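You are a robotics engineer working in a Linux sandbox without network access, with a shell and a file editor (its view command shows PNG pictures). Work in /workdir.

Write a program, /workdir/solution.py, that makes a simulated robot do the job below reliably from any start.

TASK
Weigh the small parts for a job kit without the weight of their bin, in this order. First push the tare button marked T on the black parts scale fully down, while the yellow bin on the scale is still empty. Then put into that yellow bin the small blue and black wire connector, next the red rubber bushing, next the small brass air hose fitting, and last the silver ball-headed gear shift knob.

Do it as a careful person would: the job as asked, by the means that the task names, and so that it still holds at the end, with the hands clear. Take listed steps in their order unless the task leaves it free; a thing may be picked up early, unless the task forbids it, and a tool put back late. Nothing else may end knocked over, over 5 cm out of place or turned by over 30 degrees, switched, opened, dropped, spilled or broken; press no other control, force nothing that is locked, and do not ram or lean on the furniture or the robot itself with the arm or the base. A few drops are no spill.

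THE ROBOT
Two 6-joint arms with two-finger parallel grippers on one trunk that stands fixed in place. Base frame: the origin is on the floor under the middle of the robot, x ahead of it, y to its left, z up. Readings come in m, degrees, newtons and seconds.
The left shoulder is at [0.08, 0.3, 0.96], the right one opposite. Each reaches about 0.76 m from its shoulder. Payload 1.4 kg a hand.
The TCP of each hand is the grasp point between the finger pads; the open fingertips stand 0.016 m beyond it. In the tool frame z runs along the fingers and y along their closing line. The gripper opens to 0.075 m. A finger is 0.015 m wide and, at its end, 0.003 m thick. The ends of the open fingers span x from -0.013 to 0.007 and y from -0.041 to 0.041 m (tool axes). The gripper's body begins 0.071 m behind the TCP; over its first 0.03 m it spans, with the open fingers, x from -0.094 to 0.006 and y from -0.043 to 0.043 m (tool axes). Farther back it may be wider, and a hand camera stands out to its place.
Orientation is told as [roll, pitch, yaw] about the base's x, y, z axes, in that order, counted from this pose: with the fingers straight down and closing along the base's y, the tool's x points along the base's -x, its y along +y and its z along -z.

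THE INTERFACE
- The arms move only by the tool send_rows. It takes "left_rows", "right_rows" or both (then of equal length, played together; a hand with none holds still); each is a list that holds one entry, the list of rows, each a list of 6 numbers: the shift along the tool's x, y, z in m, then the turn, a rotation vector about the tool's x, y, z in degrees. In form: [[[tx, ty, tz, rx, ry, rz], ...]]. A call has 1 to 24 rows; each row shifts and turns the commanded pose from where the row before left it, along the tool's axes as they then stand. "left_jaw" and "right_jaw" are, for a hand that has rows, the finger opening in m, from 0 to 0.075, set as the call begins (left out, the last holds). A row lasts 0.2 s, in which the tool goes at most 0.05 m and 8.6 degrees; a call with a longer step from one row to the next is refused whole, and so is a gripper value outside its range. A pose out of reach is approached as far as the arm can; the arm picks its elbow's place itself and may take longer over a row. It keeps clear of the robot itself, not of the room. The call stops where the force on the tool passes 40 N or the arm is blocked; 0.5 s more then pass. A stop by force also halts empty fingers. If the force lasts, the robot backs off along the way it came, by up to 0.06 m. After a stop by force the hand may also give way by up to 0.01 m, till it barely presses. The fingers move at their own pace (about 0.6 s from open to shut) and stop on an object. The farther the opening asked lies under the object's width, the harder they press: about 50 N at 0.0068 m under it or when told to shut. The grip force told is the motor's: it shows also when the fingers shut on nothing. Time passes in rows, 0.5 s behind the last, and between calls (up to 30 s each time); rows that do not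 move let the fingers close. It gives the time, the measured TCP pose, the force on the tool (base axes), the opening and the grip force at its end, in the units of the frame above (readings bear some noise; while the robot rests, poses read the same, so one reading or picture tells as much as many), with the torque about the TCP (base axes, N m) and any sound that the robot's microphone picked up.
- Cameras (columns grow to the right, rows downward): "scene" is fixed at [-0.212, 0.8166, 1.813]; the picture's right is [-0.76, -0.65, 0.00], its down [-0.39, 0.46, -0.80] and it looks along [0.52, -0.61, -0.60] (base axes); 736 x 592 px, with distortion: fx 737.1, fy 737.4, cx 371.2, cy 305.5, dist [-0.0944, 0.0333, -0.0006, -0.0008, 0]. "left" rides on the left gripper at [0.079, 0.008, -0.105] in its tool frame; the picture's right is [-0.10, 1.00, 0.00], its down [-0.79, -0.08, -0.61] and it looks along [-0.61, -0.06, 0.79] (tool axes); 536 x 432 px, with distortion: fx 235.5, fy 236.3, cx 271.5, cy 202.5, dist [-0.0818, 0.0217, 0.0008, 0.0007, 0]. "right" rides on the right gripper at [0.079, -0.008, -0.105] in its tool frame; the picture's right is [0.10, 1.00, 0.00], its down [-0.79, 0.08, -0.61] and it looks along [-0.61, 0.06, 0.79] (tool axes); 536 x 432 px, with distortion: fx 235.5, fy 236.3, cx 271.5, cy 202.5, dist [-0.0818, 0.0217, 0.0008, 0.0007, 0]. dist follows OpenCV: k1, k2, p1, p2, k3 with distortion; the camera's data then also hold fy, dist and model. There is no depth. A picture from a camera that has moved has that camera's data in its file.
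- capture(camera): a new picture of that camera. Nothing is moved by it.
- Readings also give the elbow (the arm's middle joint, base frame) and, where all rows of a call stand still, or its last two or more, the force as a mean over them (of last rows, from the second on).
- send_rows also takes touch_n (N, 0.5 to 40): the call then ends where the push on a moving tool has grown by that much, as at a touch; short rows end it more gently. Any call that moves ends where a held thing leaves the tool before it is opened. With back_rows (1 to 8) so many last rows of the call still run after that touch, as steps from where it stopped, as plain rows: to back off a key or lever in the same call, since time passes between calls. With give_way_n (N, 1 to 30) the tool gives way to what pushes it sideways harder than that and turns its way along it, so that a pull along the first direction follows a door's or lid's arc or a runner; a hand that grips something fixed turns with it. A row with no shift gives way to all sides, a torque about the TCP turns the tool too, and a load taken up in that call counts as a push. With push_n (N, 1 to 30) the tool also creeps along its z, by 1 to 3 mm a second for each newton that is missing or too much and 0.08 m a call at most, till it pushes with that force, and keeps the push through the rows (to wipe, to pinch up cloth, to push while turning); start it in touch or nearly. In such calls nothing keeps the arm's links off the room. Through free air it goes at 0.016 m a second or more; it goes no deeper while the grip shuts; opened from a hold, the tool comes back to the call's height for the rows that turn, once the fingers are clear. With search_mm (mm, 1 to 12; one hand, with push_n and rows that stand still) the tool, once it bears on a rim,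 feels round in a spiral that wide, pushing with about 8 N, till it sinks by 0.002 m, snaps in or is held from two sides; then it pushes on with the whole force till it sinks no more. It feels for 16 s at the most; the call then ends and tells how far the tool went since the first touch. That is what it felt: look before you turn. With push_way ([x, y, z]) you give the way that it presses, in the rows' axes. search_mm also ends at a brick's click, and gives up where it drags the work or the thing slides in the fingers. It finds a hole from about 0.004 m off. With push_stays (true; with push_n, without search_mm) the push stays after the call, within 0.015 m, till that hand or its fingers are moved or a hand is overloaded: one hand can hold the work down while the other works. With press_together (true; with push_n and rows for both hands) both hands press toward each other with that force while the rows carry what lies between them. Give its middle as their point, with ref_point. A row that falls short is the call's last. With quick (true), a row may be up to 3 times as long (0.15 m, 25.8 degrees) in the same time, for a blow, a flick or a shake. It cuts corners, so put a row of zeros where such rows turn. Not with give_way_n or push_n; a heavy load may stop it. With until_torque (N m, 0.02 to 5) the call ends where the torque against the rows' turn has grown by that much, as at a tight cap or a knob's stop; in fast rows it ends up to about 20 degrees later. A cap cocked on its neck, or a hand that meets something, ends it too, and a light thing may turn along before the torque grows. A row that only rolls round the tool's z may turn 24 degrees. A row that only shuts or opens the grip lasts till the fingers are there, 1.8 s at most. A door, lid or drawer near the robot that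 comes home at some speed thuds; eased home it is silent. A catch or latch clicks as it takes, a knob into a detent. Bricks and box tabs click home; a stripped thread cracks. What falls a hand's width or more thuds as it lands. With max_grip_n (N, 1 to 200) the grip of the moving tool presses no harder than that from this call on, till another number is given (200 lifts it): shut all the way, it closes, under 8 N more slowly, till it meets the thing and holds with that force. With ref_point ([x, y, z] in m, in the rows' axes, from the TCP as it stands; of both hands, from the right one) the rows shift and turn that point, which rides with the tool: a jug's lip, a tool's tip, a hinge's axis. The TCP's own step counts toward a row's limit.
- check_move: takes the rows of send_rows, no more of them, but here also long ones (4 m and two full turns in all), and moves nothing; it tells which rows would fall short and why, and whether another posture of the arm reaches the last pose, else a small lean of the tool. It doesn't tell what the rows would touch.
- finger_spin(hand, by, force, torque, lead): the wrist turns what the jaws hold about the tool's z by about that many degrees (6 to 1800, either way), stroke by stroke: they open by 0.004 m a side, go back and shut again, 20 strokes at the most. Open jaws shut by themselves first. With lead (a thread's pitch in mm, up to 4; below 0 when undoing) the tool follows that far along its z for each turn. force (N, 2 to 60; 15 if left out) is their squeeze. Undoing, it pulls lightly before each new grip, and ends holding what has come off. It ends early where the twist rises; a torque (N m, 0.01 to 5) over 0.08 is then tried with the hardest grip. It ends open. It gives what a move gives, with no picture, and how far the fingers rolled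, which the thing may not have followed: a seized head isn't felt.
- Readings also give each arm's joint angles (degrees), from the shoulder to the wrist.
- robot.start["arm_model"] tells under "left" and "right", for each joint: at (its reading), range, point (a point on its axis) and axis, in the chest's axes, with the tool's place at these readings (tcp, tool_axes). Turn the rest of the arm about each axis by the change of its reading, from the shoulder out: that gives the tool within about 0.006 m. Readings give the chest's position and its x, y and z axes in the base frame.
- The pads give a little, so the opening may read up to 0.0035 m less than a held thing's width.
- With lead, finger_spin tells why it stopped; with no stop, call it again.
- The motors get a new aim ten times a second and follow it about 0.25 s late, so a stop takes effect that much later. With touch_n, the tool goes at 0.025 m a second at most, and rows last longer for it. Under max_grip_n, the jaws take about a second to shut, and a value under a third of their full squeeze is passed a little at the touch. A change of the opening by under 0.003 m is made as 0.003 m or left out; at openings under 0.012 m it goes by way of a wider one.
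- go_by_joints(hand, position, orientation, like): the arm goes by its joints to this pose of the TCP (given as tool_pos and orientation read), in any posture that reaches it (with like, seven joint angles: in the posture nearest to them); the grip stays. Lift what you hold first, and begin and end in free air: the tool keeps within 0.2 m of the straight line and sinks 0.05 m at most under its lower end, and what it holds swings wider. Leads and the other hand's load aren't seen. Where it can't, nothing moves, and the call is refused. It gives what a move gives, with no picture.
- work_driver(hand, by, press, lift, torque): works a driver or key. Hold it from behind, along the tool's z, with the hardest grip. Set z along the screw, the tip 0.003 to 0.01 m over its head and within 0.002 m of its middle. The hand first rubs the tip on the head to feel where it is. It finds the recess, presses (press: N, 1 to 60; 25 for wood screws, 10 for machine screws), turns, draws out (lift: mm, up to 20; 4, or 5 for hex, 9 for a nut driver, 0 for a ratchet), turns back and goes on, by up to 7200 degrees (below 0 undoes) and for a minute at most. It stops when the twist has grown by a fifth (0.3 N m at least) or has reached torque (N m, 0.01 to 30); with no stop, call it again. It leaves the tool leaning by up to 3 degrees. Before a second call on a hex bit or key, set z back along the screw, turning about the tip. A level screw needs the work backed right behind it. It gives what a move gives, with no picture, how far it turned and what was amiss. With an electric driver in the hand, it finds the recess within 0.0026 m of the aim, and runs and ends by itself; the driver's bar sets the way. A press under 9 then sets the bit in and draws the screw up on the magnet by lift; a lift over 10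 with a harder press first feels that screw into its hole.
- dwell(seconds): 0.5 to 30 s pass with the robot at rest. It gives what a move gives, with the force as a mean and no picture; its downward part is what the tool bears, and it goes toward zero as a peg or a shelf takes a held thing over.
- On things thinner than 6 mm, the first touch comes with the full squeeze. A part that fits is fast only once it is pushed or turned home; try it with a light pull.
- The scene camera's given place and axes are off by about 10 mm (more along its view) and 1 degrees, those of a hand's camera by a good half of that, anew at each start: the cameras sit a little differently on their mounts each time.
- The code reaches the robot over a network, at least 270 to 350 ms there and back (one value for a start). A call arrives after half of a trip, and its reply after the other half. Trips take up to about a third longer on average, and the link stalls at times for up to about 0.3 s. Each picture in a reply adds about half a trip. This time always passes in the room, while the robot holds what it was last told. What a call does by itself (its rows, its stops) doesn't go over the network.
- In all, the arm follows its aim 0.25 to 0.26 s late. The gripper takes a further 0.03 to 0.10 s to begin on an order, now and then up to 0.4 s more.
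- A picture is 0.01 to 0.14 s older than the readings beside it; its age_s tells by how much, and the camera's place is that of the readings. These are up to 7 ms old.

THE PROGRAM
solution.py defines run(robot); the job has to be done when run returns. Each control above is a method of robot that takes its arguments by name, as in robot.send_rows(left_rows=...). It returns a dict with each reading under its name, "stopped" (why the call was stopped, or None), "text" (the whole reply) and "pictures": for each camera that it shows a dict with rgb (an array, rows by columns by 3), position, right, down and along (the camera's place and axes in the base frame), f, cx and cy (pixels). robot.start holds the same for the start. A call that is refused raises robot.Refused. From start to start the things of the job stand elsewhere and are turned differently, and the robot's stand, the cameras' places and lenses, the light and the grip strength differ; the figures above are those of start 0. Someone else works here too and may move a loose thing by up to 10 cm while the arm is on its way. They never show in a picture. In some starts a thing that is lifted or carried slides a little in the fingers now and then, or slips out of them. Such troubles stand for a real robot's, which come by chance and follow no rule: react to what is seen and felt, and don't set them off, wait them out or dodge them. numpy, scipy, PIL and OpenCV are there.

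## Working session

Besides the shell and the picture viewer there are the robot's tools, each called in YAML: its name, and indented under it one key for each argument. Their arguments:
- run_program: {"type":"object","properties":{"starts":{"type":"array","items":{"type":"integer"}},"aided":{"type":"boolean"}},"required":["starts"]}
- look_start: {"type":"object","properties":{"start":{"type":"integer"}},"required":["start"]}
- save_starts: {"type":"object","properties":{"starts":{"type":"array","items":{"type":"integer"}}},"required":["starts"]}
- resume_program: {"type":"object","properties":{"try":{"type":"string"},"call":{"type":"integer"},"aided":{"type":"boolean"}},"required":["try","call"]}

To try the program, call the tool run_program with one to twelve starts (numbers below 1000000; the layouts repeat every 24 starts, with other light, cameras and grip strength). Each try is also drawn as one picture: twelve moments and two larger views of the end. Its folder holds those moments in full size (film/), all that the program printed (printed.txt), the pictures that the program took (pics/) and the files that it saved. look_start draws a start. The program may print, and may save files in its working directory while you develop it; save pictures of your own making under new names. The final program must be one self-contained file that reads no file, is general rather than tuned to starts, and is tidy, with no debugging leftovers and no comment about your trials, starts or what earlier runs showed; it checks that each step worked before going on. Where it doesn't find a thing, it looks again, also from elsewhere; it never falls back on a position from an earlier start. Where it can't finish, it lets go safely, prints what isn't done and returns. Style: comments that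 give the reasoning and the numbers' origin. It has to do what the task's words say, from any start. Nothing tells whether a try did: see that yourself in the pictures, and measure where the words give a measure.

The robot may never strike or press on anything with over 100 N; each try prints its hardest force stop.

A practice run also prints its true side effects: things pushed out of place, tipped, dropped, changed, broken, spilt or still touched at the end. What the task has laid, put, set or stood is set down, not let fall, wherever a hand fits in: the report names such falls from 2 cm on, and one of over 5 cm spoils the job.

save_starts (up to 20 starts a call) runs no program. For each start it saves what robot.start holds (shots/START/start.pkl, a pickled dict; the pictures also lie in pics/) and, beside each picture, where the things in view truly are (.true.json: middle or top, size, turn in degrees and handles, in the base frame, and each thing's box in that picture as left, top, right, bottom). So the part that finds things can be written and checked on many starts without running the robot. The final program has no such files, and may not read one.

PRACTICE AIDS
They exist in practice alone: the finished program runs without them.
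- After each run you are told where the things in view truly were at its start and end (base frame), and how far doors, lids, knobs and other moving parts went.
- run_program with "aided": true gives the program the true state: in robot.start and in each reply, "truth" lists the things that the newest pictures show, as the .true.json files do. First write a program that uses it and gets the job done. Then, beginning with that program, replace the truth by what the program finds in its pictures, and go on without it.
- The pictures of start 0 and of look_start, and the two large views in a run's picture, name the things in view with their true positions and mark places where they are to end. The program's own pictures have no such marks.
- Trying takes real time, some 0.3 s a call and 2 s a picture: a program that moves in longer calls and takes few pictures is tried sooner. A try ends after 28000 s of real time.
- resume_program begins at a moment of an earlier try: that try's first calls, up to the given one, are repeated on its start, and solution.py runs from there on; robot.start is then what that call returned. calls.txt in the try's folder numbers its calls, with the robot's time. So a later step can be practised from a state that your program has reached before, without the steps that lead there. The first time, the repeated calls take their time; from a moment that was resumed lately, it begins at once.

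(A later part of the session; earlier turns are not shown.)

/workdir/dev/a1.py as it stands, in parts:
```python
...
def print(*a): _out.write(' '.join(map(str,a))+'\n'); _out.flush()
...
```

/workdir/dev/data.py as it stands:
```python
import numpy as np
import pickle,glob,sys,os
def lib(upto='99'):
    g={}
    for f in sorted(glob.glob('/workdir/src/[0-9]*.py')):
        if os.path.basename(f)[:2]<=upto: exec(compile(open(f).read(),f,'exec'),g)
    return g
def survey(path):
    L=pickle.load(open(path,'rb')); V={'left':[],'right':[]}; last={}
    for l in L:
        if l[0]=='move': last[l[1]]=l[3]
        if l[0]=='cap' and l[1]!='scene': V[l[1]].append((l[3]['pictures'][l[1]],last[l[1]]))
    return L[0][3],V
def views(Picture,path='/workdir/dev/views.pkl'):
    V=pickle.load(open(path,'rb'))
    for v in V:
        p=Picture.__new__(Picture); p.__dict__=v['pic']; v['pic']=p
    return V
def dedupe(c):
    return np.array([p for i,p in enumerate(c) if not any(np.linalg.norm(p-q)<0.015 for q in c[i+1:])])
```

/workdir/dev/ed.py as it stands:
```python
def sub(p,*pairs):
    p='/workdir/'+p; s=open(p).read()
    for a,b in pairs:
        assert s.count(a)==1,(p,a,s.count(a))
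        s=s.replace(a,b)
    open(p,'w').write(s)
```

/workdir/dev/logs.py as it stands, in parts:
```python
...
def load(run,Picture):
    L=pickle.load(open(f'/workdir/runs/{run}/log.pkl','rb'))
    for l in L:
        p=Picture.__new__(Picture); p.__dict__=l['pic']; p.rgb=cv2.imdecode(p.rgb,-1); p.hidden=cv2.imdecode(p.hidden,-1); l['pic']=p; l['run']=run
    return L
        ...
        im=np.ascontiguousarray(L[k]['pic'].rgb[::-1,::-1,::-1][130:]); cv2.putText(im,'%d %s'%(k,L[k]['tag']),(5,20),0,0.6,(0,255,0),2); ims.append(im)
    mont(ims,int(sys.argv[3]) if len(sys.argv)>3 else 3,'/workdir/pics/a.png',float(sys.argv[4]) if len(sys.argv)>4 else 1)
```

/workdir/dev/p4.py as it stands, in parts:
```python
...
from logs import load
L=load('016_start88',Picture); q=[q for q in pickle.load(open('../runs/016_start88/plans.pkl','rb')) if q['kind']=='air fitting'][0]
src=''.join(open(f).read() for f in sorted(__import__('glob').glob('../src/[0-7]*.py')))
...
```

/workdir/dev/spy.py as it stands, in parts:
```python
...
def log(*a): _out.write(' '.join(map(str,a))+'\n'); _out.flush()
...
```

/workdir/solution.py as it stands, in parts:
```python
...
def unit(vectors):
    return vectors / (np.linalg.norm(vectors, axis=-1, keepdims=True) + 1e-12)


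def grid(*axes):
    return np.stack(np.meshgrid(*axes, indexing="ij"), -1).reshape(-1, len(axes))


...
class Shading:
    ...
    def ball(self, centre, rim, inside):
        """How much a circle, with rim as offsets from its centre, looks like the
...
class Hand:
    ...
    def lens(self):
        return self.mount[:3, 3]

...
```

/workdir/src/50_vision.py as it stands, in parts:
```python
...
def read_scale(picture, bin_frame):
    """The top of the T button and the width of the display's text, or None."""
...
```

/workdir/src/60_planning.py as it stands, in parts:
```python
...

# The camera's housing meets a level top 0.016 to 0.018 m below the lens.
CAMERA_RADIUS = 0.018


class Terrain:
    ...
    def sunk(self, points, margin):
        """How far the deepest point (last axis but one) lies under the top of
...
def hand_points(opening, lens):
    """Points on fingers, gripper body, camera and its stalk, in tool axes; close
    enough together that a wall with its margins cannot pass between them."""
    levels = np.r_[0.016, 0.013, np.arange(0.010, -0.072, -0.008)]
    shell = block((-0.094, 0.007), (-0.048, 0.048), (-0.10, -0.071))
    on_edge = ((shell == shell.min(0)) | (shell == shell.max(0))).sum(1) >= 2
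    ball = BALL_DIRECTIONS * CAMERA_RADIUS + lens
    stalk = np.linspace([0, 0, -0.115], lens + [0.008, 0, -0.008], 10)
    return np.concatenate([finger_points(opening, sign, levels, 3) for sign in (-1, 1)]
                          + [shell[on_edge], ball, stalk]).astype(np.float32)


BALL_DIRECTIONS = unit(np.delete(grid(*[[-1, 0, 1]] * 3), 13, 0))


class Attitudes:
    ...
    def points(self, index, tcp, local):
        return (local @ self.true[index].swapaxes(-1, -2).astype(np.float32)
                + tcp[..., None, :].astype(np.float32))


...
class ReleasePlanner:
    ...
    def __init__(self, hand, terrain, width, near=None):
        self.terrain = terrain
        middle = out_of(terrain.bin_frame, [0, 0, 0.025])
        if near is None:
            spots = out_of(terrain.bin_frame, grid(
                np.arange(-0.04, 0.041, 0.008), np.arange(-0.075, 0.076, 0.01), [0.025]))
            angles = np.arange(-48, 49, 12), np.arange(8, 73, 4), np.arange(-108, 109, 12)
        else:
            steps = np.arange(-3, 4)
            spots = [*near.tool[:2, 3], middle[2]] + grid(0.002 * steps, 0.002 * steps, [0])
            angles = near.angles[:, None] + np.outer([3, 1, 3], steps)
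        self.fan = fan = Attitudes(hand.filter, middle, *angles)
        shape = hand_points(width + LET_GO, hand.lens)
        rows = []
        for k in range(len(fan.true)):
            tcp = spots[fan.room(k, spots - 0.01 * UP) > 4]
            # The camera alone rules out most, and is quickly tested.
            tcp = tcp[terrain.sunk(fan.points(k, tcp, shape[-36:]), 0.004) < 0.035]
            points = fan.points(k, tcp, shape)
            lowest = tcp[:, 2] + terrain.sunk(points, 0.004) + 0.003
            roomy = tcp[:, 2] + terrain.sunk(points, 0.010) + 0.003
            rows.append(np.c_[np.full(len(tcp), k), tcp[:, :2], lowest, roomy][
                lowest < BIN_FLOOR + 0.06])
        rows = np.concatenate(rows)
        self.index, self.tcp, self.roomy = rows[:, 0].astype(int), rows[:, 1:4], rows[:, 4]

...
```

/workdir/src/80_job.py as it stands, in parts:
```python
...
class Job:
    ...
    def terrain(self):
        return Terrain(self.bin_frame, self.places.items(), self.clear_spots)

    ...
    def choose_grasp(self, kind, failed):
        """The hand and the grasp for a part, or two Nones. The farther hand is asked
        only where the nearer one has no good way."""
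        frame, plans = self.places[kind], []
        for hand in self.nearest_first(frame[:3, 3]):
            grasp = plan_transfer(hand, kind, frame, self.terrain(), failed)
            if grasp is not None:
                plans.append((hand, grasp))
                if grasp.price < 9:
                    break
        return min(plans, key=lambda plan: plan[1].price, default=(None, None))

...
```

```bash
cd /workdir/dev; cat logs.py | head -30; cat > disp.py <<'EOF'
import sys,glob,os
from data import *; globals().update(lib('70'))
from logs import load
tiles=[]
for pat in sys.argv[1:]:
  for d in sorted(glob.glob('../runs/'+pat)):
    if not os.path.exists(d+'/log.pkl'): continue
    L=load(os.path.basename(d),Picture)
    for e in L[::-1]:
        p=read_scale(e['pic'],e['bin'])
        if p is not None and p.legible: break
    t=cv2.resize(np.clip(p.text,0,255).astype(np.uint8),None,fx=1.3,fy=1.3); t=cv2.copyMakeBorder(t,14,2,2,2,cv2.BORDER_CONSTANT,value=0)
    cv2.putText(t,os.path.basename(d),(2,11),0,.4,255); tiles.append(t)
while len(tiles)%7: tiles.append(tiles[0]*0)
cv2.imwrite('pics/a.png',np.vstack([np.hstack(tiles[i:i+7]) for i in range(0,len(tiles),7)]))
EOF
python disp.py '014_*' '015_*' '016_*' '022_*'
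```

```text
from data import *
import cv2,numpy as np
def load(run,Picture):
    L=pickle.load(open(f'/workdir/runs/{run}/log.pkl','rb'))
    for l in L:
        p=Picture.__new__(Picture); p.__dict__=l['pic']; p.rgb=cv2.imdecode(p.rgb,-1); p.hidden=cv2.imdecode(p.hidden,-1); l['pic']=p; l['run']=run
    return L
if __name__=='__main__':
    from mont import mont
    L=load(sys.argv[1],lib('10')['Picture']); ims=[]
    for k in eval(sys.argv[2]):
        im=np.ascontiguousarray(L[k]['pic'].rgb[::-1,::-1,::-1][130:]); cv2.putText(im,'%d %s'%(k,L[k]['tag']),(5,20),0,0.6,(0,255,0),2); ims.append(im)
    mont(ims,int(sys.argv[3]) if len(sys.argv)>3 else 3,'/workdir/pics/a.png',float(sys.argv[4]) if len(sys.argv)>4 else 1)
```

View /workdir/dev/pics/a.png

```text
The path /workdir/dev/pics/a.png does not exist. Please provide a valid path.
```

```bash
cd /workdir/dev; sed -i "s#'pics/a.png'#'/workdir/pics/a.png'#" disp.py; python disp.py '014_*' '015_*' '016_*' '022_*'
```

```text
(no output)
```

View /workdir/pics/a.png

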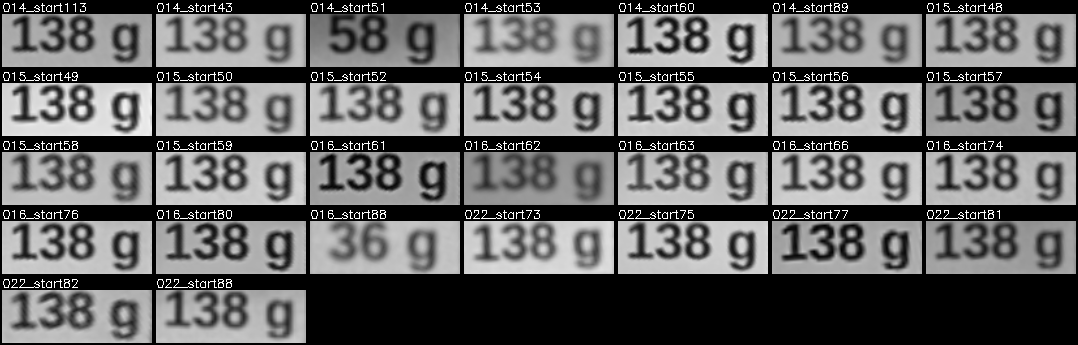

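```bash
cd /workdir; tail -22 runs/014_start51/out.txt | cut -c1-130; ls runs/014_start51/film runs/014_start51/pics | tr '\n' ' '; cd dev; python logs.py 014_start51 "[-1,-2]" 2 1
```

```text
     ft knob match 0.85 credit 0.34 [61, 163, -1] yaw 5 tilt 0
     ft knob match 0.57 credit -0.11 [20, 162, -1] yaw -54 tilt 0
     ft knob match 0.56 credit -0.12 [-3, 132, -1] yaw -121 tilt 0
  seek shift knob [61, 163, -1] yaw 5 tilt 0 pic 23 truth [62, 163, -1] yaw 7 tilt 0
  located [63, 162, -1] yaw 8 tilt 0 truth [62, 163, -1] yaw 7 tilt 0
  plan price 13.9 w32 open56 left h-12 t57 r-9 room7 cpu 2
  plan None cpu 0
   look 24 left grip knob 
   aim 0.63 [1, 2, 2]
   look 25 left grip knob 
   aim 0.56 [0, 0, 1]
   lower 0 err [0, -1, -1] [0, 0, 0] lag [1, 0, -6]
  gripped 0.0329 27.1
  set down left h-34 t62 r-37 room19 [2, 51, 49] yaw -1 tilt 24 fall 31
   look 26 left set_down knob 
   lower 0.0 err [1, 1, 1] [0, 0, 0] lag [3, -1, 1]
   look 27 left look_from knob 
   panel ([-97, -72, 3], 47, True)
   change 2.25
     ft knob match 0.93 credit 0.54 [9, 50, 20] yaw -12 tilt 0
  seek shift knob [9, 50, 20] yaw -12 tilt 0 pic 27 truth [9, 54, 18] yaw 0 tilt 76
END 265.0 bin [0.648, -0.11, 0.985] 180.0
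runs/014_start51/film: 00_0s.png 01_17s.png 02_40s.png 03_73s.png 04_88s.png 05_109s.png 06_124s.png 07_146s.png 08_167s.png 09_203s.png 10_226s.png 11_265s.png  runs/014_start51/pics: 000_left.json 000_left.png 000_right.json 000_right.png 000_scene.json 000_scene.png 003_left.json 003_left.png 007_right.json 007_right.png 010_left.json 010_left.png 012_left.json 012_left.png 015_right.json 015_right.png 017_right.json 017_right.png 020_right.json 020_right.png 023_right.json 023_right.png 025_right.json 025_right.png 031_right.json 031_right.png 034_right.json 034_right.png 038_right.json 038_right.png 040_right.json 040_right.png 048_right.json 048_right.png 060_right.json 060_right.png 063_right.json 063_right.png 067_right.json 067_right.png 069_right.json 069_right.png 078_right.json 078_right.png 089_right.json 089_right.png 093_left.json 093_left.png 097_left.json 097_left.png 099_left.json 099_left.png 106_left.json 106_left.png 116_left.json 116_left.png 119_left.json 119_left.png 122_left.json 122_left.png 125_left.json 125_left.png 133_left.json 133_left.png 143_left.json 143_left.png 
```

View /workdir/pics/a.png

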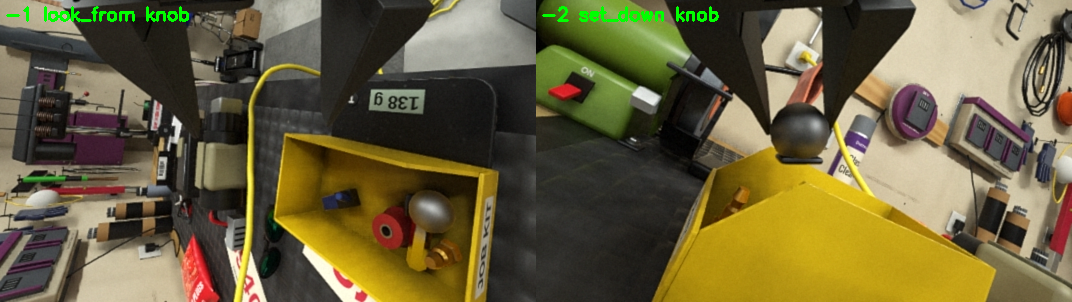

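```bash
cd /workdir; grep -l "left the tool\|slipped" runs/0*/out.txt | tr '\n' ' '; echo; ls -d runs/0{07,08,09,10,11,12,14,15,16,22}_* | wc -l; for f in $(grep -l "left the tool\|slipped" runs/0{1,2}*/out.txt); do echo == $f; grep -A14 "left the tool" $f | grep -v "match\|look\|panel" | cut -c1-150; done
```

```text
runs/008_start1/out.txt runs/008_start2/out.txt runs/008_start7/out.txt runs/012_start65/out.txt runs/014_start89/out.txt runs/016_start66/out.txt 
60
== runs/012_start65/out.txt
   !! 242 stopped in row 1 (left hand): the held thing left the tool; the commanded pose is now the measured one []
  GRIP FAILED stopped in row 1 (left hand): the held thing left the tool; the commanded pose is now the measured one
   NEAR rest 0
LOCATE shift knob clock 244.7
   NEAR rest 0
   NEAR rest 2
  seek shift knob [67, 149, -1] yaw 106 tilt 0 pic 26 truth [64, 149, -1] yaw 112 tilt 0
  located [62, 144, -1] yaw 117 tilt 0 truth [64, 149, -1] yaw 112 tilt 0
  plan price 7.8 w32 open56 left h-19 t50 r0 room36 cpu 5
   NEAR rest 3
   NEAR rest 6
--
   !! 269 stopped in row 1 (left hand): the held thing left the tool; the commanded pose is now the measured one []
  GRIP FAILED stopped in row 1 (left hand): the held thing left the tool; the commanded pose is now the measured one
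   NEAR rest 0
LOCATE shift knob clock 272.1
   NEAR rest 0
   NEAR rest 0
  seek shift knob [65, 147, -1] yaw 106 tilt 0 pic 29 truth [71, 163, -1] yaw 113 tilt 0
  located [65, 148, -1] yaw 107 tilt 0 truth [71, 163, -1] yaw 113 tilt 0
  plan price 9.9 w32 open56 left h-20 t50 r-1 room36 cpu 4
  plan None cpu 0
   NEAR rest 2
   NEAR rest 7
== runs/014_start89/out.txt
   !! 275 stopped in row 6 (left hand): the held thing left the tool; the commanded pose is now the measured one []
  CARRY FAILED stopped in row 6 (left hand): the held thing left the tool; the commanded pose is now the measured one at [48, 141, 102] yaw 113 tilt 1
  set down left h-12 t52 r0 room38 [63, 140, 0] yaw 113 tilt 0 fall -18
  CARRY FAILED the part has slipped out at [43, 142, 133] yaw 113 tilt 13
   change 0.04
  seek shift knob [61, 142, -1] yaw 103 tilt 0 pic 27 truth [59, 141, -1] yaw 101 tilt 0
LOCATE shift knob clock 293.5
== runs/016_start66/out.txt
   !! 85 stopped in row 1 (right hand): the held thing left the tool; the commanded pose is now the measured one []
  GRIP FAILED stopped in row 1 (right hand): the held thing left the tool; the commanded pose is now the measured one
LOCATE wire connector clock 87.7
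  seek wire connector [-55, -237, -2] yaw 97 tilt 0 pic 11 truth [-55, -237, -1] yaw 96 tilt 0
  located [-55, -237, -2] yaw 96 tilt 0 truth [-55, -237, -1] yaw 96 tilt 0
  plan price 3.5 w8 open32 right h-17 t31 r0 room45 cpu 12
   aim 0.81 [0, -1, 0]
   aim 0.80 [0, 0, 0]
   lower 0 err [0, 0, 1] [0, 0, 0] lag [1, 0, -2]
  gripped 0.0067 29.2
  set down right h15 t33 r2 room17 [11, -50, 22] yaw 126 tilt 2 fall 7
```

```bash
cd /workdir/dev; python - <<'EOF'
from ed import sub
sub('src/60_planning.py',
("""# The camera's housing meets a level top 0.016 to 0.018 m below the lens.
CAMERA_RADIUS = 0.018
""","""# Poses are ranked by a price: a sum of penalties, each scaled so that a price
# of 1 stands for a flaw that is still harmless.

# The camera's housing reaches 0.016 to 0.018 m from the lens, and is taken as a ball.
CAMERA_HOUSING = 0.018 * unit(np.delete(grid(*[[-1, 0, 1]] * 3), 13, 0))
"""),
("""    ball = BALL_DIRECTIONS * CAMERA_RADIUS + lens
""",""),
("""                          + [shell[on_edge], ball, stalk]).astype(np.float32)


BALL_DIRECTIONS = unit(np.delete(grid(*[[-1, 0, 1]] * 3), 13, 0))
""","""                          + [shell[on_edge], stalk, lens + CAMERA_HOUSING]).astype(np.float32)
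"""),
("""            tcp = tcp[terrain.sunk(fan.points(k, tcp, shape[-36:]), 0.004) < 0.035]
""","""            tcp = tcp[terrain.sunk(fan.points(k, tcp, hand.lens + CAMERA_HOUSING), 0.004) < 0.035]
"""))
sub('src/80_job.py',
("""        \"\"\"The hand and the grasp for a part, or two Nones. The farther hand is asked
        only where the nearer one has no good way.\"\"\"""",
"""        \"\"\"The hand and the grasp for a part, or two Nones. The farther hand is asked
        only where the nearer one has no good way; a good one costs 3 to 9.\"\"\""""))
EOF
cd ..; grep -n "BALL_DIRECTIONS\|CAMERA_RADIUS" src/*.py dev/spy.py; cat src/[0-9]*.py > solution.py; awk 'length>100' solution.py; python -m pyflakes solution.py 2>&1 | head; python -c "import solution"; grep -n -i "start [0-9]\|trial\b.*#\|#.*\btrial\|#.*\brun[s]\? \|debug\|truth\|open(" solution.py | head; cd dev; cat t7.py | head -20
```

```text
python3.13: No module named pyflakes
969:    # On fewer pixels than this the digits run together.
# replay the logged plans of old runs with the present planner
from data import *; globals().update(lib('70'))
import types,time
from logs import load
K={k.name:k for k in JOB_ORDER}
def desc(h,T):
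    z=T[:3,2]; hd=np.degrees(np.arctan2(z[1],z[0])); tl=np.degrees(np.arccos(-z[2])); rl=np.degrees(turn_vector(hand_axes(hd,tl,0).T@T[:3,:3])[2]); R=h.filter.to_read(T)
    return 'h%4d t%3d r%4d room%3d'%(hd,tl,rl,h.filter.chain.room(R[:3,:3],R[:3,3]))
st=pickle.load(open('../shots/0/start.pkl','rb'))
for run in sys.argv[2:]:
    PL=pickle.load(open(f'../runs/{run}/plans.pkl','rb')); seen=set()
    for q in PL:
        k=K[q['kind']]
        if k.name.split()[1][0] not in sys.argv[1] or k.name in seen: continue
        seen.add(k.name); B=q['bin']; f=PoseFilter(Chain(st,q['side']),B); f.state=q['state']; h=types.SimpleNamespace(filter=f,lens=q['mount'][:3,3]); F=q['frame']
        parts=[(K[n],fr) for n,fr in q.get('parts') or q['others']+[(k.name,F)]]; first=PL[0]
        clear=q.get('clear',np.array([out_of(fr,K[n].pivot) for n,fr in first.get('others',[])+[(first['kind'],first['frame']),(k.name,F)]]))
        T=Terrain(B,parts,dedupe(clear)); t0=time.time(); g=plan_transfer(h,k,F,T,[])
        if not g: print(run,k.name,'NONE'); continue
        r=ReleasePlanner(h,T.without(k),g.width).best(k,np.linalg.inv(g.tool)@F); r2=plan_release(h,k,np.linalg.inv(g.tool)@F,T.without(k),g.width); P=out_of(g.tool,hand_points(g.opening,h.lens)); hi=P[P[:,2]>1.0]
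```

```bash
cd /workdir; cat src/[0-9]*.py dev/spy.py > solution.py; python -c "import solution"; rm -f out.txt; python -c "
import random; random.seed(5)
print([24*random.randrange(100,40000)+k for k in (0,4,6,7,11,12,13,14,15,17,18,19)])"
```

```text
[404160, 566308, 836070, 48007, 734771, 394116, 83965, 249110, 180471, 587177, 740178, 390235]
```

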